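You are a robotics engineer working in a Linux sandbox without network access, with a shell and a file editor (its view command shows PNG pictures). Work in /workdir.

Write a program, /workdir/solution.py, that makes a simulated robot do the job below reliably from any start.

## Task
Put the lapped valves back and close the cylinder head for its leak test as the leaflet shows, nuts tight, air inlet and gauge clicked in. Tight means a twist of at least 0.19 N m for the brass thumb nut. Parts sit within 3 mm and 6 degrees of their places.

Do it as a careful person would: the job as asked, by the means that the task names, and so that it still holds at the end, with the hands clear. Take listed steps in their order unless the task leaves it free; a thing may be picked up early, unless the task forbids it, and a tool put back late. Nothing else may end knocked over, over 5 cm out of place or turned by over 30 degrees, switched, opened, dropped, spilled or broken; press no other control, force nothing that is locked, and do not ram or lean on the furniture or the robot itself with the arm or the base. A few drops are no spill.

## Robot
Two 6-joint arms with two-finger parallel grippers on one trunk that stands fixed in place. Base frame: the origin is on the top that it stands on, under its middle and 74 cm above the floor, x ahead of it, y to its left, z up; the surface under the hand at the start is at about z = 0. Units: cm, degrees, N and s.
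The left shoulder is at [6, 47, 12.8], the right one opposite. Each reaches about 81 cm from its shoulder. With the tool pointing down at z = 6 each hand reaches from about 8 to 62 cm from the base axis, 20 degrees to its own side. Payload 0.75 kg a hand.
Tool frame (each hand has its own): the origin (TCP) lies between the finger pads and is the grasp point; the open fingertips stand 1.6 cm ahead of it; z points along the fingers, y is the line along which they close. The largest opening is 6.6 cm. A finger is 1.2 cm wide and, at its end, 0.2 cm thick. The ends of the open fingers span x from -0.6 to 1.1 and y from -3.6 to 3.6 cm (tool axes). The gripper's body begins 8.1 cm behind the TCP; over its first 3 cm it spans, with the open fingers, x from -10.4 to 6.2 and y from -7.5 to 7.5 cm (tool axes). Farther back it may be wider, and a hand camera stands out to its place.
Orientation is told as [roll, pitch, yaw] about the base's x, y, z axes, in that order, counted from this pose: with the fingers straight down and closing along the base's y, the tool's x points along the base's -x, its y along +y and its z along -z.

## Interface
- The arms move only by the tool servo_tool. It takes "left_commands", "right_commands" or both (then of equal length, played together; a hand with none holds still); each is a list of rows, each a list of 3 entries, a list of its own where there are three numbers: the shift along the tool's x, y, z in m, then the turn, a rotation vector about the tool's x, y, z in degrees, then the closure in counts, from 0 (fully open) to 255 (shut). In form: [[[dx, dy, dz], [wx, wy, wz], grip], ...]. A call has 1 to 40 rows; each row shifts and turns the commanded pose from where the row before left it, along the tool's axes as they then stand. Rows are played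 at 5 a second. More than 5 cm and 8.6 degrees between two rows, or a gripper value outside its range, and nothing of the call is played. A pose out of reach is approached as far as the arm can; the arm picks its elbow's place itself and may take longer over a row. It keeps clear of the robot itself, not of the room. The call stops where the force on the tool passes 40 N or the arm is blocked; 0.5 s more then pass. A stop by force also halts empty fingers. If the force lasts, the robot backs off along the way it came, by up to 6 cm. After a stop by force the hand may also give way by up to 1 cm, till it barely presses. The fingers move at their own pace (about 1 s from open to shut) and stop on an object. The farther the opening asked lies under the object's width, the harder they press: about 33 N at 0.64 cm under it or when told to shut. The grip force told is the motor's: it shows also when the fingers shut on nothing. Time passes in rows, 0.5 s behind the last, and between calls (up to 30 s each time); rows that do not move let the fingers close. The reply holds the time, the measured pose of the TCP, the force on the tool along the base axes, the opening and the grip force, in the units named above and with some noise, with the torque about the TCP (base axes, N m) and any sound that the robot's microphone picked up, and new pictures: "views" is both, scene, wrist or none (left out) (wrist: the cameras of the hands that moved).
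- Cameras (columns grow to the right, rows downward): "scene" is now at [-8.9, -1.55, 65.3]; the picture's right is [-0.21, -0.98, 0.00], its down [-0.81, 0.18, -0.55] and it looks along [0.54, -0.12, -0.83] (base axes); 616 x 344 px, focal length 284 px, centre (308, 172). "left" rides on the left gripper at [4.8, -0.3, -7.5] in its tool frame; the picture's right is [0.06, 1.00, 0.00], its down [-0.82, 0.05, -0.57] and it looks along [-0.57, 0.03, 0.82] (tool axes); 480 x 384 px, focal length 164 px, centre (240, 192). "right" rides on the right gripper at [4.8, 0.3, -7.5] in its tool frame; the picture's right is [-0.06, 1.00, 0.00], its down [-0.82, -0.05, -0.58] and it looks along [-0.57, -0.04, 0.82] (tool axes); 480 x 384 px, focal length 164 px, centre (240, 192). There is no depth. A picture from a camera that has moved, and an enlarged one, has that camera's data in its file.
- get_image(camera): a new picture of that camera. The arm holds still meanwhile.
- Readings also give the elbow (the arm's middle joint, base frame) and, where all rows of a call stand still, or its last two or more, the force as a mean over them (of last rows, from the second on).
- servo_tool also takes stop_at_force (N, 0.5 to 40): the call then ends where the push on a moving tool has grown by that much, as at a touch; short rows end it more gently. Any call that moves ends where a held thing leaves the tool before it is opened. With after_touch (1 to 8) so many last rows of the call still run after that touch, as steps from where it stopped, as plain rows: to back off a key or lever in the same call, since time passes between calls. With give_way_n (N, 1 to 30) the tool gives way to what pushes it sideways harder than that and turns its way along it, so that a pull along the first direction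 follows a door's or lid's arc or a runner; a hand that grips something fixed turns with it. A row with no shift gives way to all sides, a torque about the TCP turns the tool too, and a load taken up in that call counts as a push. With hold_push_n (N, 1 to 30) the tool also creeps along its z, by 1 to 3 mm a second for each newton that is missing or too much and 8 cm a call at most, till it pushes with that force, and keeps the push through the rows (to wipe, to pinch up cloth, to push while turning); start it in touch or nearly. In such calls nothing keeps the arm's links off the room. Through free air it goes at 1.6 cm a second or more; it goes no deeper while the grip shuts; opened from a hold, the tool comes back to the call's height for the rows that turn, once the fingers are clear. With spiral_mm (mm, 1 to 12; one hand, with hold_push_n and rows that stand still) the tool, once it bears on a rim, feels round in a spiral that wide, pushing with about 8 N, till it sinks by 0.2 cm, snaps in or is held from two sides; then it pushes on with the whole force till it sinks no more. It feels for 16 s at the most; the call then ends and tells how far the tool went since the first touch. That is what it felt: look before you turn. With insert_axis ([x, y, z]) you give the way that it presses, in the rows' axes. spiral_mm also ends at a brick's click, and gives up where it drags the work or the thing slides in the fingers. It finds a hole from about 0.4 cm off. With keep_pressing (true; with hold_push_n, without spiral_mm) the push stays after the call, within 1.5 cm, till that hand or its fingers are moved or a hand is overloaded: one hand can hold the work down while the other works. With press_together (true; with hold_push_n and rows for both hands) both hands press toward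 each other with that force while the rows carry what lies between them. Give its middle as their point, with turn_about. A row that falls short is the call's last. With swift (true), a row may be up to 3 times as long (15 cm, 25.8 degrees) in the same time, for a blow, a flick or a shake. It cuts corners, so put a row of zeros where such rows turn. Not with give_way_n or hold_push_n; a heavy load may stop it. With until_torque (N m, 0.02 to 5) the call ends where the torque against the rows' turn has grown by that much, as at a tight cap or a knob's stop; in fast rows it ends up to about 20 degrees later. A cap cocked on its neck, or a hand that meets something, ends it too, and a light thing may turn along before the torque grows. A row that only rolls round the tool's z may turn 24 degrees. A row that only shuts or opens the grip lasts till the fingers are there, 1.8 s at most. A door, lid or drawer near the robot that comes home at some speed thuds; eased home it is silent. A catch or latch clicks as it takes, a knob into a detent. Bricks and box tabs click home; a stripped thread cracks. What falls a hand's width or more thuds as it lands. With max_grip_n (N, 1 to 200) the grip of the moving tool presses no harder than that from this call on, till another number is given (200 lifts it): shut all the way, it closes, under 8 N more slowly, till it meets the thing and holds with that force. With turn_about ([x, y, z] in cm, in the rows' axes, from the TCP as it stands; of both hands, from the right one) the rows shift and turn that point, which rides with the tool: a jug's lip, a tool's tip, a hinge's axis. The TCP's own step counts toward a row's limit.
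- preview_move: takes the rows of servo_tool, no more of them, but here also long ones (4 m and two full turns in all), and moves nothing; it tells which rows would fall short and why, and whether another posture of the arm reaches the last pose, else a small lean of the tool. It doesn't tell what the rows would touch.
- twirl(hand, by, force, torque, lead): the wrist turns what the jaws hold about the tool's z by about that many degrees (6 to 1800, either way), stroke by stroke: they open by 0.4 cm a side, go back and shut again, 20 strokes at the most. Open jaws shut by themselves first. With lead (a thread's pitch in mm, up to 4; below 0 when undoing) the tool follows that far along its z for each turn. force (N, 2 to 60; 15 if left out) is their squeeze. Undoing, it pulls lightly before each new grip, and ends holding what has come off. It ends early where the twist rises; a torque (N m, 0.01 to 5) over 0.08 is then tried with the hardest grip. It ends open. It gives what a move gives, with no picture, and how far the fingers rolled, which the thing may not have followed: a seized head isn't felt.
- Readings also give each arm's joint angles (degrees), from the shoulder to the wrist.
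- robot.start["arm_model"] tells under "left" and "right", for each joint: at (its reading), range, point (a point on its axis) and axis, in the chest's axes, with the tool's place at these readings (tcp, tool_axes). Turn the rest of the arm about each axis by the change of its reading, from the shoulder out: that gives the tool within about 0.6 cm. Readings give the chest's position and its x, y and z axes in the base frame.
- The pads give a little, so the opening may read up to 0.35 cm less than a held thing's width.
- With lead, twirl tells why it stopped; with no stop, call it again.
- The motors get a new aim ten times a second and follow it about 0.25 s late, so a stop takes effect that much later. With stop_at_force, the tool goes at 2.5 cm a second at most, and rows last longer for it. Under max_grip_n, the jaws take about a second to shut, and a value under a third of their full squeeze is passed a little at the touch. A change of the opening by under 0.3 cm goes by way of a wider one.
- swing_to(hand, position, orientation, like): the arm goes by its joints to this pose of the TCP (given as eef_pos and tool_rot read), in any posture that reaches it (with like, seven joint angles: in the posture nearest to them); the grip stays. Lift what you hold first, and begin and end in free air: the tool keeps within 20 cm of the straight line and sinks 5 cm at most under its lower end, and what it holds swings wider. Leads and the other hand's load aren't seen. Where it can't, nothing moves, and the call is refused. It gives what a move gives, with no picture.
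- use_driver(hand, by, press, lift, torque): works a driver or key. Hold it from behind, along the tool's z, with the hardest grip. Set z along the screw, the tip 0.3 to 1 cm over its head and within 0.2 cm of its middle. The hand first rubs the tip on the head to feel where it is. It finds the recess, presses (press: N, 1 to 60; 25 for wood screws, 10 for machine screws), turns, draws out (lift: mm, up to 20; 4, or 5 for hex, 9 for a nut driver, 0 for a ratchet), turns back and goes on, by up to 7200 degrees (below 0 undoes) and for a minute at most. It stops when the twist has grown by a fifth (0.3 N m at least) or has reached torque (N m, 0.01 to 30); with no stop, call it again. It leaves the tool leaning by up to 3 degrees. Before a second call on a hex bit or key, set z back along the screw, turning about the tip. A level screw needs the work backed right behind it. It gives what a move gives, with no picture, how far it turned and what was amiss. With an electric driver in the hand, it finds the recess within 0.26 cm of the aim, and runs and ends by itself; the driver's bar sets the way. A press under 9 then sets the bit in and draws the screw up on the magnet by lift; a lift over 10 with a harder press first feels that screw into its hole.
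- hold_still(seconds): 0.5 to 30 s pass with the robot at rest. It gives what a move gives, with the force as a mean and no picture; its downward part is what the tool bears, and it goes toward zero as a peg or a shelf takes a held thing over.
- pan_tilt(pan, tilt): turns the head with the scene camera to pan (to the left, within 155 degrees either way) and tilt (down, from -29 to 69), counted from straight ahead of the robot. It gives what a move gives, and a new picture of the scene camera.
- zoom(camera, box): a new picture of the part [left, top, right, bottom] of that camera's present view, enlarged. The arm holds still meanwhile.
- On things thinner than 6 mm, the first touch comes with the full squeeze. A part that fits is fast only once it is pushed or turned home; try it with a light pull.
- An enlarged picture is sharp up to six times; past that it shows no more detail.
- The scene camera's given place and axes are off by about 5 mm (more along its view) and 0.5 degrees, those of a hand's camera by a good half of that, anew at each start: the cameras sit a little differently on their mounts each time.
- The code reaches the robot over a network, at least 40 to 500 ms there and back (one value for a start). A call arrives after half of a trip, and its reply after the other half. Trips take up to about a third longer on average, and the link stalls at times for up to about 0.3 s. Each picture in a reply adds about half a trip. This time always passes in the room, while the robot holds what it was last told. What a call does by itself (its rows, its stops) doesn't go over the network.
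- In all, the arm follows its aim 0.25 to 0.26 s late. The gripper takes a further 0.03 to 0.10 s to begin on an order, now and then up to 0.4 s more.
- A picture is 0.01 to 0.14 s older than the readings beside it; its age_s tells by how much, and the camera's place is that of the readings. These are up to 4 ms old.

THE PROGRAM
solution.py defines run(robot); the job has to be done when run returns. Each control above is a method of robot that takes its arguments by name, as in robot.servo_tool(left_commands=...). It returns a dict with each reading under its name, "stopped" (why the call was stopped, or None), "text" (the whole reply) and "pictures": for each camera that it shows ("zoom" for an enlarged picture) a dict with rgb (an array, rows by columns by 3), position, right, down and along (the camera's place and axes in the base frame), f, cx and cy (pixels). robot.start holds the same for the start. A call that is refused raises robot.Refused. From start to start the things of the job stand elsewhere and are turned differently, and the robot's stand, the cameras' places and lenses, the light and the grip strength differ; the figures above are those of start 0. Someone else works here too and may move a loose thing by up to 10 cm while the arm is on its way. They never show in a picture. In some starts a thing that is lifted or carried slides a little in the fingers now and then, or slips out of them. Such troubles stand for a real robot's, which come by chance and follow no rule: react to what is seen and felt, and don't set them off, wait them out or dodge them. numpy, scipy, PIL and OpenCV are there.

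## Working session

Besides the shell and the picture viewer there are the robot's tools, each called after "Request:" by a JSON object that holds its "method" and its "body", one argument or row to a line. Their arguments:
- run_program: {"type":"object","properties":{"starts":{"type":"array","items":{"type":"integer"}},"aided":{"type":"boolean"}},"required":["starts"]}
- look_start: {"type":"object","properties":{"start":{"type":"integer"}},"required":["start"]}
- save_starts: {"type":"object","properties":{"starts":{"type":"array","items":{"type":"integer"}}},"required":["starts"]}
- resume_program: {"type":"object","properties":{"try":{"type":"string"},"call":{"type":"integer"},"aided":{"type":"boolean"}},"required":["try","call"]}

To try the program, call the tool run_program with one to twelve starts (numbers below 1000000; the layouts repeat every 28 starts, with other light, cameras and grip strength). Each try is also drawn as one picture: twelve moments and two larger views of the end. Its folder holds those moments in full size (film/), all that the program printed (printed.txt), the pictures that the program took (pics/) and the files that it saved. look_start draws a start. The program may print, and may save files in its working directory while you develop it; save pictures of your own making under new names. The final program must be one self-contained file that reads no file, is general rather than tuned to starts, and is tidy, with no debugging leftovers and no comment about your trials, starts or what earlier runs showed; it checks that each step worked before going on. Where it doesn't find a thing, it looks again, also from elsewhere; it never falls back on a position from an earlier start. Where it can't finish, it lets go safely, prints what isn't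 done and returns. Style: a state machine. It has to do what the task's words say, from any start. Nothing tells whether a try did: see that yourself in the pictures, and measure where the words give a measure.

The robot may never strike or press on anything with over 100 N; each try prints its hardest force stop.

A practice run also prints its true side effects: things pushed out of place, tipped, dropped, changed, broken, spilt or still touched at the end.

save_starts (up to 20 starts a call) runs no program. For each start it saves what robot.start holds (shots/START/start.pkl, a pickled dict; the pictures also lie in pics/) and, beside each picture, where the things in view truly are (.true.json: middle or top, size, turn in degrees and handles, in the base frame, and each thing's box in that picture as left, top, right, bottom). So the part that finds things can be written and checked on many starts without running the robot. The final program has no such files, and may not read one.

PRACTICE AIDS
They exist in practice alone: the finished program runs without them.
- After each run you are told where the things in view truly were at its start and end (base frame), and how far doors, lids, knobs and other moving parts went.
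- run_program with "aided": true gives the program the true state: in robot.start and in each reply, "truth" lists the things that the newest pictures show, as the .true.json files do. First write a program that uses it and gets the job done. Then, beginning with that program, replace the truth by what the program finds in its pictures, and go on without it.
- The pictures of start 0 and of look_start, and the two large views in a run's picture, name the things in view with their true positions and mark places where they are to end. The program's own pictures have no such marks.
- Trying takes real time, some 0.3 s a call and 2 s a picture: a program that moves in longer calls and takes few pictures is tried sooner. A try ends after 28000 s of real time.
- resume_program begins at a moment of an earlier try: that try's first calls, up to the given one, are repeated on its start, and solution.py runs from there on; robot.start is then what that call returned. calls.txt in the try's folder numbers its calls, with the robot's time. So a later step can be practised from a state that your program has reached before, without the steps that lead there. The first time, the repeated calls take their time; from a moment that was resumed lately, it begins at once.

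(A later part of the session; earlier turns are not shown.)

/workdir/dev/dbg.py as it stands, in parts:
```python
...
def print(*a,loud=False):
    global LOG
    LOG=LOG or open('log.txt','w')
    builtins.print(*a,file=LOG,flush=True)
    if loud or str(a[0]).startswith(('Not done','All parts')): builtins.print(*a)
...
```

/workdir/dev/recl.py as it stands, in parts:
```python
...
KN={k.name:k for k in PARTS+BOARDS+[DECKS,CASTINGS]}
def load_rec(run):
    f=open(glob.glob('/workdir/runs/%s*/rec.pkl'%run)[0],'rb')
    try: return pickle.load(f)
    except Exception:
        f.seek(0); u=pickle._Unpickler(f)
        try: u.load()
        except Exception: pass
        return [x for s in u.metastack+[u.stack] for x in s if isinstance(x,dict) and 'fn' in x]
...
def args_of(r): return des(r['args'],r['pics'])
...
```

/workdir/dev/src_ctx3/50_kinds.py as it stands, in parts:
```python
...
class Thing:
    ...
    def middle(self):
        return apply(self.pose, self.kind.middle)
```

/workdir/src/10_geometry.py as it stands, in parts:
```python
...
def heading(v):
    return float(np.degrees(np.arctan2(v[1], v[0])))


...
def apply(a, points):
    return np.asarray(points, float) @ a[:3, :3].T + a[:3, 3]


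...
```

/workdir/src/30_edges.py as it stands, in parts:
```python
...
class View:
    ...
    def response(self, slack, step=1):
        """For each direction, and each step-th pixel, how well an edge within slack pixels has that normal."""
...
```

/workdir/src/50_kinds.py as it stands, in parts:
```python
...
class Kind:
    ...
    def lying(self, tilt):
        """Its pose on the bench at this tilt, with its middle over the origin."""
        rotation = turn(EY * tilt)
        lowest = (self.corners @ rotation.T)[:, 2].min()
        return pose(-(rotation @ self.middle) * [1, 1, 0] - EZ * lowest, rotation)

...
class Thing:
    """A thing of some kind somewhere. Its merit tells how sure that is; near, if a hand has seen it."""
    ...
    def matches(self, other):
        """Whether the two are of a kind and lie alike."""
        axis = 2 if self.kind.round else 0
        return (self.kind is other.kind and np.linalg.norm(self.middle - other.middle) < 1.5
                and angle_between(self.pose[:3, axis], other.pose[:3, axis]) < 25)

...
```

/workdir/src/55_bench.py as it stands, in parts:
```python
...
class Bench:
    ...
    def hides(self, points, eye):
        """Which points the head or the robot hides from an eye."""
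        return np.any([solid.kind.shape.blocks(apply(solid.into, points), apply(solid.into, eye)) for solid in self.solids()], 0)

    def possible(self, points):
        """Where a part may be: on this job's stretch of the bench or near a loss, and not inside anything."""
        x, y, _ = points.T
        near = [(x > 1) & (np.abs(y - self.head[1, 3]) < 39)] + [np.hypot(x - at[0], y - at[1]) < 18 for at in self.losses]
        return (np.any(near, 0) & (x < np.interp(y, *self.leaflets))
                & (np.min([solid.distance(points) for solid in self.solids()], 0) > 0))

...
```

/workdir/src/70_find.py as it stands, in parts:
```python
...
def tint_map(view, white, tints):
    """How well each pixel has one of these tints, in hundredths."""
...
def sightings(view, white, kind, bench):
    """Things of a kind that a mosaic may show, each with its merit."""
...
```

View /workdir/v/a.png

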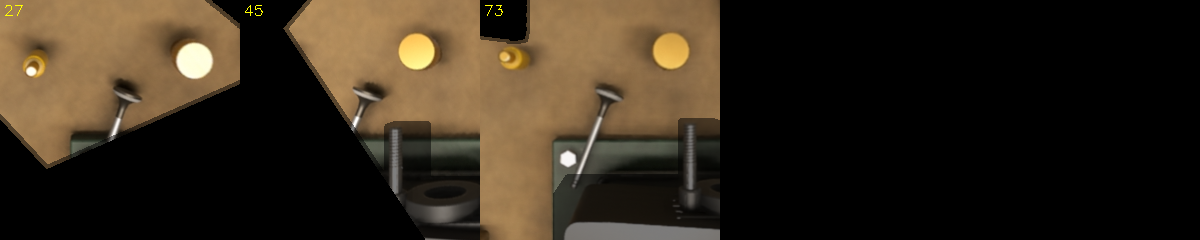

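```bash
cd /workdir && cat src/75_close.py src/40_models.py; sed -n 45,142p src/60_sight.py
```

```text
# --------------------------------------------------------------------------------------------
# Close looks: at a part before it is taken, at a part in the fingers, and at the head
# --------------------------------------------------------------------------------------------

PRESENT = 0.32


def straightened(thing):
    """The thing's pose, tipped to the nearest of the tilts at which it rests on a level top."""
    tilt, axis = np.radians(thing.usual_tilt), thing.pose[:3, 2]
    return turned(thing, turn_between(axis, level(heading(axis)) * np.sin(tilt) + EZ * np.cos(tilt)))


def dropped(thing, bench):
    """The pose in which the thing would come to rest on what is under it."""
    kind, placed = thing.kind, straightened(thing)
    if thing.usual_tilt in (0, 180):
        return shifted(placed, EZ * (bench.support(thing.middle) - apply(placed, kind.corners)[:, 2].min()))
    along = np.linspace(0.02, kind.shape.heights[-1] - 0.02, 18)
    least = kind.shape.radius(along) + [bench.support(point) for point in apply(placed, np.outer(along, EZ))]
    slope = min(np.arange(-0.5, 0.5, 0.01), key=lambda slope: (least - slope * (along - kind.centre[2])).max())
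    axis = placed[:3, 2]
    placed = turned(Thing(kind, placed), turn_between(axis, level(heading(axis)) + slope * EZ))
    return shifted(placed, EZ * (least - apply(placed, np.outer(along, EZ))[:, 2]).max())


def settle(thing, views, bench):
    """Fit a thing again: at rest on its support, straight but higher or lower, or anyhow; the first is likeliest.

    Returns the merit of the fit.
    """
    kind, view, fits = thing.kind, views[-1], []
    for belief, guess, lift, tip in [(1, dropped(thing, bench), 0.12, 0.6), (0.92, straightened(thing), 0.6, 0.6),
                                     (0.84, thing.pose, 0.6, 6)]:
        middle = apply(guess, kind.middle)
        guess = shifted(guess, view.on_plane(view.project(thing.middle), middle[2]) - middle)
        placed, share = locate(kind.shape, [guess], views, resting(thing, 1, lift, tip), 0.35, 2)
        fits.append((belief * share * (0.5 if apply(placed, kind.corners)[:, 2].min() < -0.25 else 1), placed))
    merit, placed = max(fits, key=lambda entry: entry[0])
    thing.move_to(placed)
    return merit


def end_for_end(thing):
    """The pose of a turned part with its ends changed over."""
    placed = thing.pose @ pose(thing.kind.middle, turn(180 * EX)) @ pose(-thing.kind.middle)
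    return shifted(placed, (apply(thing.pose, thing.kind.centre) - apply(placed, thing.kind.centre)) * [1, 1, 0])


def close_fits(thing, view, bench):
    """Fits of a thing seen from afar to a close view, from the poses that it might truly have."""
    kind, across = thing.kind, unit(np.cross(EZ, thing.pose[:3, 2]))
    if thing.usual_tilt in (0, 180):
        starts = [(straightened(thing), [EZ * swing for swing in ((0,) if kind.round else (0, -5, 5))], 0.6, 2)]
    else:
        starts = [(dropped(thing, bench), [EZ * swing for swing in (0, -7, 7)], 0.15, 1),
                  (thing.pose, [EZ * swing + across * tip for swing in (0, -7, 7) for tip in (0, -10, 10)], 0.6, 6)]
    for placed, turns, lift, tip in starts:
        seen = Thing(kind, placed, near=True)
        guesses = [turned(seen, turn(vector)) for vector in turns]
        seen.move_to(locate(kind.shape, guesses, [view], resting(seen, 2.0, lift, tip), 2.0, 4)[0])
        seen.merit = thing.merit * settle(seen, [view], bench)
        yield seen


def see_part(hand, bench, thing):
    """Look at a loose part from some way off. Returns the view and the part as it truly lies, or None for it.

    The more often it has been sighted here, the less it takes to believe it.
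    """
    view = snapshot(hand, surround(thing.corners, 2.0))
    kinds = [kind for kind in VALVES if bench.missing(kind)] if thing.kind in VALVES else [thing.kind]
    options = [Thing(kind, thing.pose) for kind in kinds]
    if 180 in thing.kind.tilts:
        options.append(Thing(thing.kind, end_for_end(thing), 0.8 if thing.tilt < 135 else 1))
    fits = [seen for option in options for seen in close_fits(option, view, bench)]
    for seen in fits:
        seen.merit *= likeness(view, hand.white, seen) ** 0.5
    best = max(fits, key=lambda seen: seen.merit)
    return view, best if best.merit > PRESENT * 0.8 ** sum(map(thing.matches, bench.mistakes)) else None


def see_part_again(hand, bench, thing, first_view):
    """Look at a part from just above it. Returns whether it is still there."""
    view = snapshot(hand, surround(thing.corners, 0.7))
    placed, share = locate(thing.kind.shape, [thing.pose], [view], resting(thing, 0.3, 0.15, 2, 3), 0.4, 2)
    if share < PRESENT - 0.05:
        return False
    thing.move_to(placed)
    settle(thing, [first_view, view], bench)
    return True


def borne_out(shape, placed, view):
    """How many of a placed shape's edge points the view shows."""
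    offsets, weights, _ = edge_terms(shape, placed, view, 2)
    return float(weights @ np.exp(-(offsets / 1.5) ** 2))


def see_load(hand, load, hold):
    """Measure how a part sits in the fingers: as before, slid down, shifted or swung. Returns the share of edges found.

    Seen from its end, a short turned part looks alike in many poses, so a change must show the more clearly.
    """
    kind, shape = load.kind, load.kind.shape
    view = snapshot(hand, surround(apply(hand.tool @ load.pose, kind.corners), 1.0))
    guess, frame = hand.tool @ load.pose, pose(hold.centre, load.pose[:3, :3].T)
    play, stubby = 6 if kind in VALVES else 1, kind.round and kind not in VALVES

    def swung(*turns):
        return [guess @ frame @ pose(rotation=turn(w)) @ inverse(frame) for w in turns]

    def best(guesses, slide, swing, radius):
        return locate(shape, guesses, [view], leeway((slide, 0.1, slide), (play, swing, play), frame), radius, 4)

    alike = [guess] + (swung((0, 8, 0), (0, -8, 0), (5, 0, 5), (-5, 0, -5)) if kind in VALVES else [])
    down = unit(hand.tool[:3, 1] * hand.tool[2, 1] - EZ)
    placed, share = best(alike, 0.08, 2 * play, 0.4)
    rivals = [(best([shifted(p, down * d) for p in alike for d in (0.35, 0.7, 1.05)], 0.08, 2 * play, 0.25), 0.05, 1.25),
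              (best(alike, 0.5, 2 * play, 1.2), 0.15 if stubby else 0.08, 1.15),
              (best(swung(*[(0, way * angle, 0) for angle in (8, 18, 30, 45, 60) for way in (1, -1)]), 0.4, 8, 0.8),
               *((0.2, 1.6) if stubby else (0.06, 1.1)))]
    for (other, other_share), gain, ratio in rivals:
        if other_share > share + gain and borne_out(shape, other, view) > ratio * borne_out(shape, placed, view):
            placed, share = other, other_share
    if share > PRESENT - 0.1:
        load.move_to(inverse(hand.tool) @ placed)
    return share


def see_head(hand, bench, screen):
    """The view and the head's pose as the hand sees it now; screen is a thing that hides some of it."""
    view = snapshot(hand, surround(apply(bench.head, DECK.piece[0]), 0.5))
    shape = Group([bench.assembly()], [(screen.kind.shape, inverse(bench.head) @ screen.pose)])
    head, share = locate(shape, [bench.head], [view], leeway(0.2, 0.4), 0.4, 2)
    return view, head if share > PRESENT else bench.head


def step_aside(hand, bench, angle):
    """Open the fingers and take the camera outward, at this angle to its own side, to see the head aslant."""
    obstacles, outward = bench.obstacles(), heading(hand.tool[:3, 0])
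    tools = [shifted(hand.tool, 1.2 * EZ + 4.5 * level(outward + angle + more)) for more in (0, 45, -45, 180)]
    for tool in tools:
        q = hand.joints_for(tool)
        if joint_margin(q) > 4 and all(obstacles.arm_clearance(hand, p, hand.gap + 1.5) > 0.3 for p in between(hand.q, q, 1.5)[1:]):
            hand.grip = counts(hand.gap + 1.5)
            hand.line(tool)
            return


def see_fitted(hand, bench, kind, place, highest):
    """Look for a part at or above its place in the head's frame. Returns its pose there and the share of edges found."""
    view, head = see_head(hand, bench, Thing(kind, bench.head @ place))
    fits = []
    for height in np.arange(0, highest, 0.3):
        guess = shifted(place, EZ * height)
        shape = Group([kind.shape], [(bench.assembly(), inverse(guess))])
        placed, share = fit(shape, head @ guess, [view], leeway((0.08, 0.08, 0.15), 1.0), (5, 4, 3, 2, 2))
        fits.append((share + 0.08 * (height == 0), inverse(head) @ placed, share))
    return max(fits, key=lambda entry: entry[0])[1:]
# --------------------------------------------------------------------------------------------
# The cylinder head. Its frame: the origin on the deck in the middle of the chamber, y toward
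# the chain tunnel.
# --------------------------------------------------------------------------------------------

DECK_HEIGHT = 10.2
DOWEL_STUDS = [(-2.7, -2.9), (3.3, 3.3)]
PLAIN_STUDS = [(-2.7, 3.5), (3.3, -2.6)]
STUDS = DOWEL_STUDS + PLAIN_STUDS
STUD_TOP = 2.6
STUD = Lathe([(0.386, 0), (0.386, STUD_TOP - 0.09), (0.297, STUD_TOP)], [(0.297, STUD_TOP)], pitch=0.25)
DECK = Lines(
    [ring([0, 0, 0], 2.738, 1, 0.25), ring([3.992, 7.799, 0], 0.309, 1)]
    + [ring([x, y, 0], 0.698) for x, y in DOWEL_STUDS] + [ring([x, y, 0], 0.466) for x, y in PLAIN_STUDS]
    + [stroke([*a, 0], [*b, 0], 1, 0.25, 0.45) for a, b in [
        ((-4.685, 5.119), (4.277, 5.119)), ((4.277, 5.119), (4.277, 6.681)),
        ((4.277, 6.681), (-4.685, 6.681)), ((-4.685, 6.681), (-4.685, 5.119))]]
    + [stroke([*a, 0], [*b, 0], 0, 0.3) for a, b in [
        ((5.246, 7.335), (4.641, -2.249)), ((-3.947, -2.836), (-4.293, 3.13)), ((-4.792, 7.452), (1.565, 7.787)),
        ((-5.612, 4.89), (-5.612, 6.553)), ((0, -3.518), (-2.054, -4.213)), ((1.076, -3.466), (2.543, -3.945))]])
BARE_DECK = [(4.3, 0.5, 0), (-3.5, 0.5, 0), (0, 4.2, 0), (2, 4.3, 0), (-2, 7.2, 0), (-1, 7.2, 0), (1, 7.2, 0)]
HEAD = Group([DECK] + [(STUD, pose([x, y, 0])) for x, y in STUDS])
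UNDER_DECK = Group([box(-5.8, 5.4, -4.4, 8.3, -1.1, 0, holes=[(0, 0, 2.738)] + [(x, y, 0.6) for x, y in DOWEL_STUDS]),
                    box(-5.8, 5.4, -4.4, 8.3, -DECK_HEIGHT, -1.05)])
CASTING = Group([box(-5.8, 5.4, -4.4, 8.3, -DECK_HEIGHT, 0), box(-6.0, 6.0, -6.4, 9.3, -DECK_HEIGHT, -1.4),
                 box(-7.5, 7.5, -7.8, 10.8, -DECK_HEIGHT, -9.0), box(-8.4, 9.4, 1.4, 3.1, -3.1, -1.9),
                 box(0, 8.8, -2.9, -2.0, -2.9, -2.0), box(-8.4, 0, -2.9, -1.9, -5.9, -5.0)])

# --------------------------------------------------------------------------------------------
# The parts. The origin of each is in the middle of its foot, with z up as it sits when fitted;
# seal and plate have the head's x and y.
# --------------------------------------------------------------------------------------------


def valve_shape(r):
    profile = [(0.245, 0), (0.245, 5.5), (0.31, 5.9), (0.44, 6.2), (r - 0.2, 6.44), (r, 6.65), (r, 6.8)]
    return Lathe(profile, [(0.22, 0), (0.245, 5.0), (r - 0.2, 6.44), (r, 6.65), (r, 6.8)], 0.12)


LARGE_VALVE, SMALL_VALVE = valve_shape(1.245), valve_shape(1.045)
DOWEL = Lathe([(0.567, 0), (0.567, 2)], [(0.567, 0), (0.567, 2), (0.427, 2, 1), (0.427, 0, -1)], 0.1)
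NUT = Lathe([(0.85, 0), (0.85, 1.79), (1.11, 1.79), (1.2, 1.89), (1.2, 3.1), (1.11, 3.2)],
            [(0.52, 0, -1), (0.85, 0), (1.11, 1.79), (1.11, 3.2)])
INLET = Lathe([(0.445, 0), (0.445, 1.2), (0.695, 1.2), (0.695, 3.1), (0.37, 3.1), (0.37, 4.3)],
              [(0.445, 0), (0.695, 1.2), (0.695, 3.1), (0.37, 3.1), (0.37, 4.3)], 0.1)
GAUGE = Lathe([(0.445, 0), (0.445, 1.2), (0.675, 1.2), (0.675, 3.18), (2.085, 3.18), (2.085, 4.85), (1.877, 5)],
              [(0.445, 0), (0.675, 1.2), (2.085, 3.18), (2.085, 4.85), (1.877, 5, -1)])
COVER_OUTLINE = [(-4.1, -4.2), (4.6, -4.2), (4.6, 4.7), (1.2, 6.6), (-0.8, 6.6), (-4.1, 4.7)]
PORTS = [(0.2, -1.7), (0.2, 1.7)]
SEAL = Slab(COVER_OUTLINE, 0, 0.3, [(x, y, 0.645) for x, y in DOWEL_STUDS] + [(x, y, 0.455) for x, y in PLAIN_STUDS]
            + [(0, 0, 2.67)], trim=0.6)
PLATE = Group([Slab(COVER_OUTLINE, 0, 1.2, [(x, y, 0.66) for x, y in DOWEL_STUDS]
                    + [(x, y, 0.48) for x, y in PLAIN_STUDS], trim=0.6),
               box(-0.88, 1.29, -2.79, 2.79, 1.2, 2.8, holes=[(x, y, 0.58) for x, y in PORTS], trim=0.3)])

PEG = Lathe([(0.34, 0), (0.34, 0.65)], [(0.3, 0.65)], 0.3)
NUT_BOARD = Group([box(-6.8, 2.8, -7.1, 7.1, 0, 0.8, pitch=0.5),
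                   box(2.8, 6.8, -7.1, 7.1, 0, 1.7, holes=[(4.8, 1.6, 0.5), (4.8, -4.4, 0.5)], pitch=0.5)]
                  + [(PEG, pose([x, y, 0.8])) for x, y in [(-4.6, -5.1), (-4.6, 0), (-4.6, 5.1), (0.4, 5.1)]])
VALVE_BLOCK = Group([box(-4.35, 0.75, -6, 6, 0, 0.8, pitch=0.5),
                     box(0.75, 4.35, -6, 6, 0, 3.2, holes=[(2.55, 3, 0.3), (2.55, -3, 0.3)], pitch=0.5)]
                    + [(PEG, pose([-2.25, y, 0.8])) for y in (-3, 3)])
ROLLER_BOARD = Group([box(-11.9, 11.9, -6.6, 6.6, 0, 0.6, pitch=0.5)]
                     + [box(x - 1, x + 1, y - 0.75, y + 0.75, 0.6, 2.6, pitch=1.5) for x in (-9, 0, 9) for y in (-4.4, 0, 4.4)])
BULB = Lathe([(0.9, 0), (0.9, 4.0), (0.4, 4.7)], [(0.4, 4.7)], 0.6)
RIVET = Lathe([(0.8, 0), (0.8, 3.0)], [(0.8, 3.0)], 0.6)
BULB_BOARD = Group([box(-7.85, 3.85, -4.85, 4.85, 0, 0.5, pitch=0.4), box(3.85, 7.85, -4.85, 4.85, 0, 1.65, pitch=0.4)],
                   [(shape, pose([x, y, z])) for shape, x, z in [(BULB, -5.4, 0.5), (BULB, 0.1, 0.5), (RIVET, 5.8, 0)]
                    for y in (-2.5, 2.5)])

# The robot's own feet: as they look, and as far out as its controller keeps the hands from them
SHOULDER_BODY = Lathe([(9.6, 0), (9.6, 0.9), (7.2, 0.9), (7.2, 9), (5.5, 17)], [(7.2, 0)])
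ARM_BASE = Lathe([(11.3, 0), (11.3, 7.5), (5.7, 7.5), (5.7, 12.4)], [(11.3, 0)])
MAST_FOOT = Lathe([(5.5, 0), (5.5, 1.5), (3.5, 1.5), (3.5, 8)], [(5.5, 0)])
MAST = Group([MAST_FOOT, Lathe([(3.8, 0), (3.8, 60)], [(3.8, 0)]), box(-20, 0, -5, 5, 0, 75)])

def certainty(shape, placed, view, floor):
    """Weights for the six directions of a nudge, by how well the view pins the shape down."""
    offsets, weights, slopes = edge_terms(shape, placed, view, 2)
    weights = weights / (1 + (offsets / 0.8) ** 2) ** 2
    doubt = 1.5 ** 2 * np.linalg.inv(slopes.T @ (weights[:, None] * slopes) + 0.01 * np.eye(6))
    return np.linalg.cholesky(np.linalg.inv(doubt + np.diag(np.repeat(floor, 3)) ** 2)).T


def camera_postures(hand, target, distance, aim, leans, roll_step):
    """Joint angles in reach, with the line of sight, from which the camera has a target in direction aim (tool axes)."""
    outward = heading(target - SHOULDERS[hand.side])
    for lean, roll in itertools.product(leans, range(0, 360, roll_step)):
        for way in range(0, 360 if lean else 1, 45):
            rotation = turn(level(outward + way) * lean) @ turn(EZ * (outward + roll)) @ TOOL_DOWN
            sight = rotation @ unit(aim)
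            q = hand.joints_for(pose(target - distance * sight - rotation @ hand.mount()[:3, 3], rotation))
            if sight[2] < -0.66 and joint_margin(q) > 8 and abs(q[3]) < 70 and abs(q[5]) < 140:
                yield q, sight


def deck_colours(view, head, shape):
    """Colours of the bare deck, which is grey and so gives a camera's colour cast."""
    points = np.array(BARE_DECK, float)
    pixels = view.project(apply(head, points))
    return list(view.lookup(view.rgb, pixels)[view.shows(pixels) & ~shape.blocks(points, apply(inverse(head), view.eye))])


class Calibration:
    """Finds a hand's errors from its camera's views of its own fingers and of the head."""

    SPREAD = np.r_[[1.5, 1.0, 1.0, 2, 2, 2.5], [0.4] * 4, [0.3] * 6, [1.0, 0.5, 0.5]]
    MIDDLE = np.array([0.0, 1.8, 0.5])

    def __init__(self, hand, bench):
        self.hand, self.bench = hand, bench
        self.of_fingers, self.of_head, self.greys = [], [], []

    def viewpoints(self, count):
        """Joint angles, as unlike as may be, from which the camera sees the deck."""
        hand, obstacles, found = self.hand, self.bench.obstacles(margin=UNCALIBRATED), []
        for distance in (17, 22, 28, 35, 42):
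            if len(found) < 60:
                found += [q for q, _ in camera_postures(hand, apply(self.bench.head, self.MIDDLE), distance,
                                                        [-0.3, 0, 1], (0, 20, 40, 60), 30)]
        weights, picked = np.array([2, 2, 2, 1.2, 1.5, 0.4]), []
        while found and len(picked) < count:
            apart = [min(np.linalg.norm((q - p) * weights) for p in picked) if picked else -np.abs(q[3:6:2]).sum()
                     for q in found]
            q = found.pop(int(np.argmax(apart)))
            if obstacles.arm_clearance(hand, q, FULL_GAP) > 1.3:
                picked.append(q)
        return picked[:1] + sorted(picked[1:], key=lambda q: q[5])

    def see_fingers(self):
        hand, marks = self.hand, finger_marks(self.hand.gap)
        view = snapshot(hand, surround(apply(hand.tool, marks.piece[0]), 0.9))
        view.hidden[3:-3, 3:-3] = 0
        tool, share = locate(marks, [hand.tool], [view], leeway(0.3, 0.4), 0.9)
        if share > 0.45:
            self.of_fingers.append((inverse(view.camera) @ tool, certainty(marks, tool, view, (0.03, 0.5))))
            self.solve()

    def see_head(self):
        hand, head, shape = self.hand, self.bench.head, self.bench.assembly()
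        doubt = (4.5, 2.0, 1.2, 0.8)[min(len(self.of_head), 3)]
        view = snapshot(hand, surround(apply(head, DECK.piece[0]), min(doubt, 3.5)))
        guesses = [nudged(head, [0, 0, 0, 0, 0, yaw]) for yaw in ((0, -4, 4) if doubt > 1.5 else (0,))]
        seen, share = locate(shape, guesses, [view], leeway(doubt, 4), doubt)
        seen, share = fit(shape, seen, [view], leeway(1, 4), (6, 4, 3, 2, 2))
        if share > 0.4:
            self.of_head.append((hand.q, inverse(view.camera) @ seen, certainty(shape, seen, view, (0.025, 0.06))))
            self.greys += deck_colours(view, seen, shape)
            self.solve()

    def misfit(self, errors):
        hand = self.hand
        mount = hand.mount(errors)
        terms = [weights @ difference(mount @ seen, pose()) for seen, weights in self.of_fingers]
        terms += [weights @ difference(hand.tool_at(q, errors) @ mount @ seen, self.bench.head)
                  for q, seen, weights in self.of_head]
        return np.concatenate([np.arcsinh(term / 4) * 4 for term in terms] + [errors / self.SPREAD])

    def solve(self):
        self.hand.errors = least_squares(self.misfit, self.hand.errors, max_nfev=12).x

    def run(self):
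        """Returns whether enough was seen."""
        self.hand.grip = 0
        for k, q in enumerate(self.viewpoints(8)):
            self.hand.follow(route(self.hand, q, self.bench.obstacles(margin=UNCALIBRATED)))
            if k % 2 == 0 and len(self.of_fingers) < 3:
                self.see_fingers()
            self.see_head()
        if len(self.of_head) < 4 or not self.of_fingers or not self.greys:
            return False
        self.hand.white = np.median(self.greys, 0)
        return True
```

```bash
cd /workdir && cat > dev/s2.py <<'E'
from recl import *
import sys
run,i,kn=sys.argv[1],int(sys.argv[2]),sys.argv[3]
R=load_rec(run)
if i<0: i=[k for k,r in enumerate(R) if r['fn']=='take_in'][i]
bench,view,white,near=args_of(R[i]); kind=KN[kn]
edges=view.response(2,2)
tinted = tint_map(view, white, [tint for _, _, tints in kind.patches for tint in tints])
tinted = cv2.dilate(tinted, np.ones((3, 3)))[::2, ::2] / np.float32(100)
step=np.degrees(0.55/kind.radius)
for tilt in kind.tilts:
    found=sorted(matches(view,edges,tinted,kind,kind.lying(tilt),np.arange(0,360,step) if tilt not in (0,180) else [0]),key=lambda m:-m[0])
    for sc,pl in found[:5]:
        t=Thing(kind,pl); ins=apply(pl,kind.inside)
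        print(tilt,round(sc,2),t.middle.round(1),round(heading(pl[:3,2])),bench.possible(ins).mean().round(2),bench.hides(ins,view.eye).mean().round(2))
for t in sightings(view,white,kind,bench): print(t.middle.round(1),round(t.tilt),round(t.merit,2))
E
cd dev && python3 s2.py 032_start155 73 "small valve"; python3 s2.py 032_start153 -44 gauge
```

```text
83 0.56 [ 35.6 -11.7   0.7] -23 0.67 0.33
83 0.25 [ 35.8 -11.8   0.7] -23 0.67 0.33
83 0.22 [ 34.8 -23.9   0.7] -94 0.12 0.88
83 0.22 [ 43.4 -21.3   0.7] -174 1.0 0.0
83 0.22 [35.5 -8.3  0.7] -112 0.54 0.46
[ 43.1 -21.3   0.7] 82 0.18
[ 43.5 -23.1   0.7] 84 0.13
[ 32.9 -30.5   0.7] 88 0.22
[ 40.5 -24.8   0.7] 84 0.06
[ 40.2 -11.1   0.7] 84 0.12
[ 40.9 -25.8   0.7] 83 0.07
0 0.39 [ 53.3 -13.3   2.5] 0 0.75 0.0
0 0.16 [56.5 -9.7  2.5] 0 0.0 0.0
0 0.14 [55.5 -9.7  2.5] 0 0.17 0.0
0 0.12 [ 35.2 -16.6   2.5] 0 0.79 0.17
62 0.38 [ 55.7 -13.5   1.6] 171 0.71 0.0
62 0.35 [ 55.3 -13.    1.6] -179 0.88 0.0
62 0.31 [ 55.2 -14.1   1.6] 130 0.67 0.0
62 0.3 [ 54.5 -12.2   1.6] -119 0.79 0.0
62 0.29 [ 54.2 -14.3   1.6] 100 0.75 0.0
90 0.25 [56.  -9.1  2.1] -99 0.0 0.0
90 0.23 [ 54.  -13.9   2.1] 70 0.54 0.0
90 0.23 [ 55.3 -14.    2.1] 150 0.83 0.0
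90 0.21 [ 34.1 -16.6   2.1] 0 0.79 0.25
90 0.21 [57.  -9.3  2.1] -99 0.0 0.0
180 0.29 [ 54.5 -13.3   2.5] 0 0.71 0.0
180 0.28 [ 54.7 -13.1   2.5] 0 0.58 0.0
180 0.16 [ 35.8 -17.1   2.5] 0 0.38 0.58
180 0.15 [57.4 -9.7  2.5] 0 0.0 0.0
180 0.13 [57.4 -9.8  2.5] 0 0.0 0.0
[ 55.6 -13.3   1.6] 59 0.13
[ 51.6 -12.    1.6] 65 0.09
[51.6  4.5  1.6] 64 0.04
[ 51.4 -15.2   1.6] 69 0.14
[ 51.7 -12.5   1.6] 63 0.06
[ 55.3 -13.9   2.1] 89 0.05
[ 55.3 -12.5   2.1] 90 0.05
[ 55.2 -15.5   2.1] 89 0.11
[ 52.  -11.5   2.1] 91 0.04
[ 53.4 -15.9   2.1] 87 0.05
[55.   4.5  2.1] 91 0.06
```

```bash
cd /workdir && for r in runs/0{27,28,29,30,31,32}_*; do [ -f $r/log.txt ] && echo "$r slips=$(grep -c '^[a-z_]*: .*left the' $r/log.txt) fitted=$(grep -c '^Fitted' $r/log.txt) $(grep '^[a-z_]*: .*left the' -A0 $r/log.txt | cut -c1-8 | tr '\n' ' ') $(tail -1 $r/log.txt | cut -c1-70)"; done; cat src/20_arm.py
```

```text
runs/030_start85 slips=0 fitted=1  Not done: small valve, dowel 1, dowel 2, seal, plate, thumb nut 1, thu
runs/030_start87 slips=0 fitted=12  All parts are fitted.
runs/030_start88 slips=2 fitted=11 carry: s -- carry: s  Not done: gauge
runs/030_start89 slips=0 fitted=11  Not done: gauge
runs/030_start90 slips=0 fitted=12  All parts are fitted.
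runs/030_start91 slips=4 fitted=6 grasp: s -- screw: s -- screw: s -- screw: s  Not done: thumb nut 1, thumb nut 2, thumb nut 3, thumb nut 4, air inle
runs/030_start92 slips=0 fitted=10  Not done: air inlet, gauge
runs/030_start94 slips=0 fitted=5  Not done: plate, thumb nut 1, thumb nut 2, thumb nut 3, thumb nut 4, a
runs/031_start113 slips=0 fitted=0  SURVEY t=0 c=0 real=0
runs/031_start116 slips=0 fitted=0  SURVEY t=0 c=0 real=0
runs/031_start117 slips=0 fitted=0  All parts collected
runs/031_start119 slips=0 fitted=0  SURVEY t=0 c=0 real=0
runs/031_start120 slips=0 fitted=0  All parts collected
runs/031_start125 slips=0 fitted=0  All parts collected
runs/031_start126 slips=0 fitted=0  SURVEY t=0 c=0 real=0
runs/031_start127 slips=0 fitted=0  All parts collected
runs/031_start130 slips=0 fitted=0  SURVEY t=0 c=0 real=0
runs/031_start132 slips=0 fitted=0  All parts collected
runs/031_start133 slips=0 fitted=0  SURVEY t=0 c=0 real=0
runs/031_start134 slips=0 fitted=0  SURVEY t=0 c=0 real=0
runs/032_start141 slips=2 fitted=12 screw: s -- screw: s  All parts are fitted.
runs/032_start144 slips=1 fitted=12 carry: s  All parts are fitted.
runs/032_start145 slips=0 fitted=12  All parts are fitted.
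runs/032_start147 slips=0 fitted=12  All parts are fitted.
runs/032_start148 slips=0 fitted=12  All parts are fitted.
runs/032_start150 slips=0 fitted=12  All parts are fitted.
runs/032_start153 slips=2 fitted=11 carry: s -- carry: s  Not done: gauge
runs/032_start155 slips=0 fitted=1  Not done: small valve, dowel 1, dowel 2, seal, plate, thumb nut 1, thu
# --------------------------------------------------------------------------------------------
# The arms
# --------------------------------------------------------------------------------------------

SHOULDERS = {"left": np.array([6.0, 47.0, 12.8]), "right": np.array([6.0, -47.0, 12.8])}
MOUNTS = {"left": pose([4.752, -0.277, -7.449], turn([-28.081, -26.451, 83.616])),
          "right": pose([4.745, 0.293, -7.526], turn([-26.878, -28.518, 90.198]))}
UPPER_ARM, FOREARM, WRIST_TO_TCP = np.array([6.0, 0.0, 30.0]), 30.0, 19.974
JOINT_RANGE = np.array([[-170, -100, 14, -170, 12, -170], [170, 66, 172, 170, 122, 170]], float)
FULL_GAP = 6.6


def forward(side, q):
    """Tool pose for the six joint angles."""
    upper = turn(EZ * q[0]) @ turn(EY * q[1])
    fore = upper @ turn(EY * q[2])
    tool = fore @ turn(EZ * q[3]) @ turn(EY * q[4]) @ turn(EZ * q[5])
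    return pose(SHOULDERS[side] + upper @ UPPER_ARM + fore[:, 2] * FOREARM + tool[:, 2] * WRIST_TO_TCP, tool)


def backward(side, tool):
    """Joint angles for a tool pose; a wrist out of reach gives the stretched arm."""
    wrist = tool[:3, 3] - tool[:3, 2] * WRIST_TO_TCP - SHOULDERS[side]
    out, upper = np.hypot(wrist[0], wrist[1]), np.linalg.norm(UPPER_ARM)
    bend = np.arccos(np.clip((wrist @ wrist - upper ** 2 - FOREARM ** 2) / (2 * upper * FOREARM), -1, 1))
    lean = np.arctan2(out, wrist[2]) - np.arctan2(FOREARM * np.sin(bend), upper + FOREARM * np.cos(bend))
    crook = np.arctan2(UPPER_ARM[0], UPPER_ARM[2])
    q = np.degrees([np.arctan2(wrist[1], wrist[0]), lean - crook, bend + crook])
    m = (turn(EZ * q[0]) @ turn(EY * (q[1] + q[2]))).T @ tool[:3, :3]
    return np.r_[q, np.degrees([np.arctan2(m[1, 2], m[0, 2]), np.arccos(np.clip(m[2, 2], -1, 1)),
                                np.arctan2(m[2, 1], -m[2, 0])])]


def joint_margin(q):
    """Degrees left to the nearest limit; below 0 the pose is out of reach."""
    return float(min((q - JOINT_RANGE[0]).min(), (JOINT_RANGE[1] - q).min()))


def counts(gap):
    """The grip value for an opening."""
    return int(np.clip(round(255 * (1 - gap / FULL_GAP) + 2), 0, 255)) if gap < FULL_GAP else 0


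def read_pose(reply, side):
    rotation = Rotation.from_euler("xyz", reply[side + "_tool_rot"], degrees=True).as_matrix()
    return pose(reply[side + "_eef_pos"], rotation @ TOOL_DOWN)


class Interrupted(Exception):
    """A move was stopped or fell short."""


class Hand:
    """One arm. Poses are true ones: the readings are corrected by what calibration has found.

    Each joint sticks till its command leads by a certain lag, which is added to the commands.
    Every move tells a little about three things for each joint: the lag's middle, its half width,
    and where the command itself lies, which is not told and is lost when a move is stopped.
    """

    LAG = np.array([[0.0, -0.7, -0.45, 0.0, 0.0, 0.0], [0.2, 0.6, 0.45, 0.3, 0.25, 0.3]]).T
    LOADED = np.array([0.1, 1.0, 0.7, 0.2, 0.3, 0.05])

    def __init__(self, robot, side):
        self.robot, self.side = robot, side
        self.errors = np.zeros(19)
        self.grip, self.heard, self.white, self.wariness = 0, "", None, 0.0
        self.reply = robot.start
        self.q = backward(side, read_pose(robot.start, side))
        self.lag = self.LAG.copy()
        self.command = self.q + self.lag[:, 0]
        self.doubt = np.array([np.diag([0.2 * load, 0.5 * width, width]) ** 2 for load, width in zip(self.LOADED, self.LAG[:, 1])])
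        self.way, self.run_up = np.zeros(6), np.zeros(6)

    def true_joints(self, q, errors=None):
        errors = self.errors if errors is None else errors
        upper, fore = np.sin(np.radians([q[1] + 11.3, q[1] + q[2]]))
        tool = np.sin(np.radians(q[1] + q[2] + q[4]))
        sag = np.array([0, errors[6] * upper + errors[7] * fore, errors[8] * fore, 0, errors[9] * tool, 0])
        return q + errors[:6] + sag

    def links(self, q):
        """Points along the upper arm and the forearm."""
        q = self.true_joints(q)
        upper = turn(EZ * q[0]) @ turn(EY * q[1])
        shoulder = SHOULDERS[self.side] + self.errors[16:]
        elbow = shoulder + upper @ UPPER_ARM
        wrist = elbow + upper @ turn(EY * q[2])[:, 2] * FOREARM
        return np.vstack([np.linspace(shoulder, elbow, 9)[3:], np.linspace(elbow, wrist, 12)])

    def joints_for(self, tool):
        wanted = backward(self.side, shifted(tool, -self.errors[16:]))
        q = wanted
        for _ in range(3):
            q = q + wanted - self.true_joints(q)
        return q

    def mount(self, errors=None):
        return nudged(MOUNTS[self.side], (self.errors if errors is None else errors)[10:16])

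    def picture_joints(self, picture):
        return backward(self.side, camera_pose(picture) @ inverse(MOUNTS[self.side]))

    def tool_at(self, q, errors=None):
        errors = self.errors if errors is None else errors
        return shifted(forward(self.side, self.true_joints(q, errors)), errors[16:])

    @property
    def tool(self):
        return self.tool_at(self.q)

    @property
    def gap(self):
        return self.reply[self.side + "_finger_gap"]

    @property
    def force(self):
        return np.array(self.reply[self.side + "_force"])

    @property
    def twist(self):
        """Torque with which the hand turns clockwise, seen from above."""
        return self.reply[self.side + "_torque"][2]

    def note(self, reply, learn=True):
        q = backward(self.side, read_pose(reply, self.side))
        moved = q - self.q
        self.reply, self.q = reply, q
        travel = np.abs(moved[1:3]).sum()
        self.doubt[:, 0, 0] += self.LOADED ** 2 * ((0.006 * travel) ** 2 + 4e-4)
        self.doubt[:, 2, 2] += min(self.doubt[:, 2, 2].max() * (np.abs(moved[:5]).max() / 120) ** 2, 1.0)
        for j in np.flatnonzero(learn & (self.way != 0) & ((moved * self.way > 0.12) | (self.run_up > 2.5))):
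            h = np.array([1.0, self.way[j], -1.0])
            surprise = self.command[j] - q[j] - h[:2] @ self.lag[j]
            spread = h @ self.doubt[j] @ h + 0.1 ** 2
            gain = self.doubt[j] @ h / (spread * max(1.0, abs(surprise) / (3 * np.sqrt(spread))))
            self.lag[j] += gain[:2] * surprise
            self.command[j] += gain[2] * surprise
            self.doubt[j] -= np.outer(gain, h @ self.doubt[j])
        self.run_up = np.zeros(6)

    def lose_track(self):
        """After a call that moved the command by itself, take it to lie where the arm rests."""
        middle, width = self.lag.T
        reset = "now the measured one" in self.reply["text"]
        self.command = self.q + (np.clip(0, middle - width, middle + width) if reset else middle)
        self.doubt[:, 2, 2] += np.array([0.7, 0.7, 0.7, 1.0, 1.0, 3.0]) ** 2
        self.way = np.zeros(6)

    def send(self, rows, command, learn, **options):
        """Play rows that take the command to these joint angles."""
        reply = self.robot.servo_tool(**{self.side + "_commands": rows}, **options)
        short = "out of reach" in reply["text"]
        self.command = command.copy()
        self.heard += reply["text"].partition("heard:")[2].partition("\n")[0]
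        self.note(reply, learn and not (short or reply["stopped"]))
        if short or reply["stopped"]:
            missed = np.linalg.norm(difference(forward(self.side, self.q), forward(self.side, command - self.lag[:, 0]))[:3])
            self.lose_track()
            if reply["stopped"] or missed > 1.0:
                raise Interrupted(reply["stopped"] or "out of reach")

    def play(self, commands, learn=True):
        """Send joint commands as rows."""
        rows, reached = [], [self.command]
        for q in commands:
            start = reached[-1]
            step = difference(forward(self.side, start), forward(self.side, q))
            parts = int(max(np.linalg.norm(step[:3]) / 4.5, np.linalg.norm(step[3:]) / 7.8)) + 1
            for here in np.linspace(start, q, parts + 1)[1:]:
                step = difference(forward(self.side, reached[-1]), forward(self.side, here))
                rows.append([(step[:3] / 100).tolist(), step[3:].tolist(), self.grip])
                reached.append(here)
        for first in range(0, len(rows), 40):
            self.send(rows[first:first + 40], reached[min(first + 40, len(rows))], learn and first + 40 >= len(rows))

    def roll(self, angle, gap, learn=False, **options):
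        """Set the fingers, then turn the last joint alone."""
        self.grip, count = counts(gap), int(abs(angle) / 23.9) + 1
        rows = [[[0, 0, 0], [0, 0, float(part)], self.grip] for part in [0] + [angle / count] * count]
        self.way = np.eye(6)[5] * np.sign(angle)
        self.send(rows, self.command + np.eye(6)[5] * angle, learn, **options)

    def follow(self, path, **options):
        """Follow joint angles, leading each joint by its lag in the way that it has to go."""
        commands, before, lead = [], self.q, self.command - self.q
        self.way, self.run_up = np.zeros(6), np.zeros(6)
        for q in path:
            going = np.abs(q - before) > 0.05
            self.run_up = np.where(going, self.run_up * (self.way == np.sign(q - before)) + np.abs(q - before), self.run_up)
            self.way = np.where(going, np.sign(q - before), self.way)
            lead = np.where(going, self.lag[:, 0] + self.way * self.lag[:, 1], lead)
            before = np.where(going, q, before)
            commands.append(before + lead)
        self.play(commands, **options)

    def line(self, target, speed=2.5, **options):
        """Move straight to a pose, by so many cm a row."""
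        start = self.tool
        step = difference(start, target)
        count = int(max(np.linalg.norm(step[:3]) / speed, np.linalg.norm(step[3:]) / (2.5 * speed))) + 1
        self.follow([self.joints_for(nudged(start, step * k / count)) for k in range(1, count + 1)], **options)

    def reach(self, target, within, speed=2.5):
        """Move straight to a pose, and correct till the TCP is near enough to it."""
        for _ in range(3):
            self.line(target, speed)
            error = difference(self.tool, target)
            if np.linalg.norm(error[:3]) < within and np.linalg.norm(error[3:]) < 6 * within:
                break

    def slopes(self, point):
        """How far a point of the tool goes for a degree of each joint."""
        here = apply(self.tool, point)
        return np.array([apply(self.tool_at(self.q + 0.1 * step), point) - here for step in np.eye(6)]).T / 0.1

    def inch(self, change, **options):
        """Turn some joints a little; the others are left to stick where they are."""
        way = np.sign(change)
        fresh = self.q + change + self.lag[:, 0] + 0.85 * way * self.lag[:, 1]
        onward = self.command + change
        command = np.where(way == 0, self.command, np.where(way == self.way, onward, fresh))
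        self.way = np.where(way == 0, self.way, way)
        self.play([command], **options)

    def trim(self, point, goal, within):
        """Bring a point of the tool to where the shoulder alone will sink it to a goal.

        The joints move in jerks of about a millimetre, so it may take several tries.
        """
        way_down = self.slopes(point)[:, 1]
        onto_level = np.c_[np.eye(2), -way_down[:2] / way_down[2]]
        for _ in range(10):
            error = onto_level @ (goal - apply(self.tool, point))
            if np.linalg.norm(error) <= within:
                break
            slopes = onto_level @ self.slopes(point)
            joints = next((c for c in ([0, 4], [0, 2]) if np.linalg.svd(slopes[:, c])[1][-1] > 0.17), [0, 2])
            change = np.zeros(6)
            change[joints] = np.linalg.lstsq(slopes[:, joints], error, rcond=0.05)[0]
            self.inch(change * (np.abs(change) * np.linalg.norm(slopes, axis=0) > 0.55 * within))

    def sink(self, point, depth):
        """Lower a point of the tool by the shoulder alone, which leaves the other joints as trimmed."""
        self.inch(np.eye(6)[1] * -depth / self.slopes(point)[2, 1], learn=False)

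    def set_gap(self, gap):
        self.grip = counts(gap)
        self.play([self.command], learn=False)
```

```bash
cd /workdir && for r in 030_start88 030_start91 032_start144 032_start153; do echo "== $r"; grep -n "^\(carry\|grasp\): .*left the" runs/$r/log.txt | cut -d: -f1 | while read n; do sed -n "$((n-16)),$((n+14))p" runs/$r/log.txt | grep -v "line off\|^CHOOSE\|^SEARCH" | cut -c1-330 | sed 's/text: .*stopped in row/ROW/' | grep "plan\|ROW\|GRASP\|CARRY\|RECOVER\|seen\|look " | cut -c1-200; echo --; done; done
```

```text
== 030_start88
CARRY t=186 c=68 real=290
   plan small valve [9.14 -17.90 0.65] -> small valve right lean 68 z6.7 depth 0.30 cost 2.1
   look small valve d [-1.00 -0.04 -0.61] z 0.04 tilt 75 merit 0.56 d14
GRASP t=204 c=78 real=307
CARRY t=206 c=81 real=310
   ROW 9 (right hand): the held thing left the tool; the commanded pose is now the measured one'] [8.54 -21.54 14.40] [85.91 -20.83 128.01 -1.43 65.84 13.49] [0.30 10.00 3.10]
RECOVER t=209 c=82 real=313
   seen small valve [6.78 -21.82 0.66] t81 0.47 | gauge [17.03 -31.99 2.09] t90 0.47 | dowel [5.67 -19.13 0.57] t85 0.31 leaf 54.0 d17
   plan small valve [6.78 -21.82 0.66] -> small valve right lean 68 z6.7 depth 0.50 cost 1.8
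   look small valve d [-0.07 -0.08 0.07] z 0.72 tilt 84 merit 0.50 d18
GRASP t=225 c=92 real=331
CARRY t=227 c=95 real=334
--
   plan thumb nut [25.13 -46.84 2.40] -> thumb nut 1 right lean 0 z2.6 depth 0.55 cost 0.0
   look thumb nut d [-0.10 0.21 -0.03] z 2.37 tilt 0 merit 0.56 d48
GRASP t=348 c=192 real=452
CARRY t=350 c=195 real=454
   ROW 11 (right hand): the held thing left the tool; the commanded pose is now the measured one'] [27.76 -38.29 16.17] [24.79 -21.67 124.79 -1.24 78.78 -0.37] [8.90 3.60 3.50]
RECOVER t=353 c=196 real=456
   plan thumb nut [41.91 -44.59 1.60] -> thumb nut 1 right lean 0 z2.6 depth 0.55 cost 0.0
   look thumb nut d [-0.07 0.17 0.03] z 1.63 tilt 0 merit 0.66 d51
GRASP t=361 c=204 real=462
CARRY t=363 c=207 real=464
--
== 030_start91
   plan seal [40.49 7.45 1.35] -> seal right lean -15 z0.1 depth 0.45 cost 2.7
   look seal d [0.04 -0.02 -0.03] z 1.32 tilt 0 merit 0.89 d40
GRASP t=416 c=229 real=455
   ROW 2 (right hand): the held thing left the tool; the commanded pose is now the measured one'] [37.14 6.64 4.90] [55.87 52.45 41.52 11.10 72.99 -35.53] [-12.70 -18.90 -0.90]
RECOVER t=419 c=231 real=457
   seen seal [40.49 7.58 1.35] t0 0.96 leaf 51.8 d42
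   plan seal [40.49 7.58 1.35] -> seal right lean -15 z0.1 depth 0.45 cost 2.8
   look seal d [0.01 -0.05 -0.04] z 1.31 tilt 0 merit 0.91 d43
GRASP t=440 c=243 real=472
--
== 032_start144
   plan plate [44.51 -32.04 1.40] -> plate right lean -8 z2.2 depth 0.65 cost 0.5
   look plate d [-0.15 -0.08 0.10] z 1.50 tilt 0 merit 0.88 d38
GRASP t=367 c=164 real=562
CARRY t=369 c=167 real=565
   ROW 8 (right hand): the held thing left the tool; the commanded pose is now the measured one'] [43.81 -30.72 11.76] [24.32 10.48 98.45 -5.32 68.01 42.57] [6.10 3.00 4.30]
RECOVER t=372 c=168 real=567
   seen plate [44.04 -32.25 1.40] t0 0.87 | air inlet [47.43 -23.75 2.15] t0 0.57 leaf 52.8 d41
   plan plate [44.04 -32.25 1.40] -> plate right lean 0 z2.2 depth 0.65 cost 0.5
   look plate d [0.06 0.04 0.13] z 1.53 tilt 0 merit 0.89 d42
GRASP t=389 c=178 real=580
CARRY t=391 c=181 real=582
--
== 032_start153
   plan thumb nut [38.34 -24.20 1.60] -> thumb nut 1 right lean 0 z2.6 depth 0.55 cost 0.0
   look thumb nut d [-0.02 -0.02 -0.08] z 1.52 tilt 0 merit 0.62 d52
GRASP t=593 c=233 real=604
CARRY t=596 c=236 real=606
   ROW 1 (right hand): the held thing left the tool; the commanded pose is now the measured one'] [38.32 -24.05 5.53] [34.52 15.64 103.08 4.06 62.57 5.96] [0.60 0.80 1.80]
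RECOVER t=598 c=237 real=607
   plan thumb nut [16.76 -3.21 1.60] -> thumb nut 1 right lean 0 z2.6 depth 0.55 cost 0.2
   look thumb nut d [0.06 0.01 -0.05] z 1.55 tilt 0 merit 0.71 d55
GRASP t=612 c=245 real=615
CARRY t=615 c=248 real=618
--
   plan gauge [49.82 -9.14 2.50] -> gauge right lean -8 z4.0 depth 0.80 cost 0.8
   look gauge d [-0.10 0.03 -0.02] z 2.48 tilt 0 merit 0.85 d95
GRASP t=1216 c=539 real=1142
CARRY t=1219 c=542 real=1146
   ROW 9 (right hand): the held thing left the tool; the commanded pose is now the measured one'] [47.64 -9.32 16.94] [40.75 42.71 35.41 5.18 95.32 -9.03] [-17.00 -16.40 -6.90]
RECOVER t=1222 c=543 real=1148
   seen  leaf 54.6 d98
   seen  leaf 54.6 d99
   seen  leaf 54.6 d100
   seen  leaf 54.6 d101
--
```

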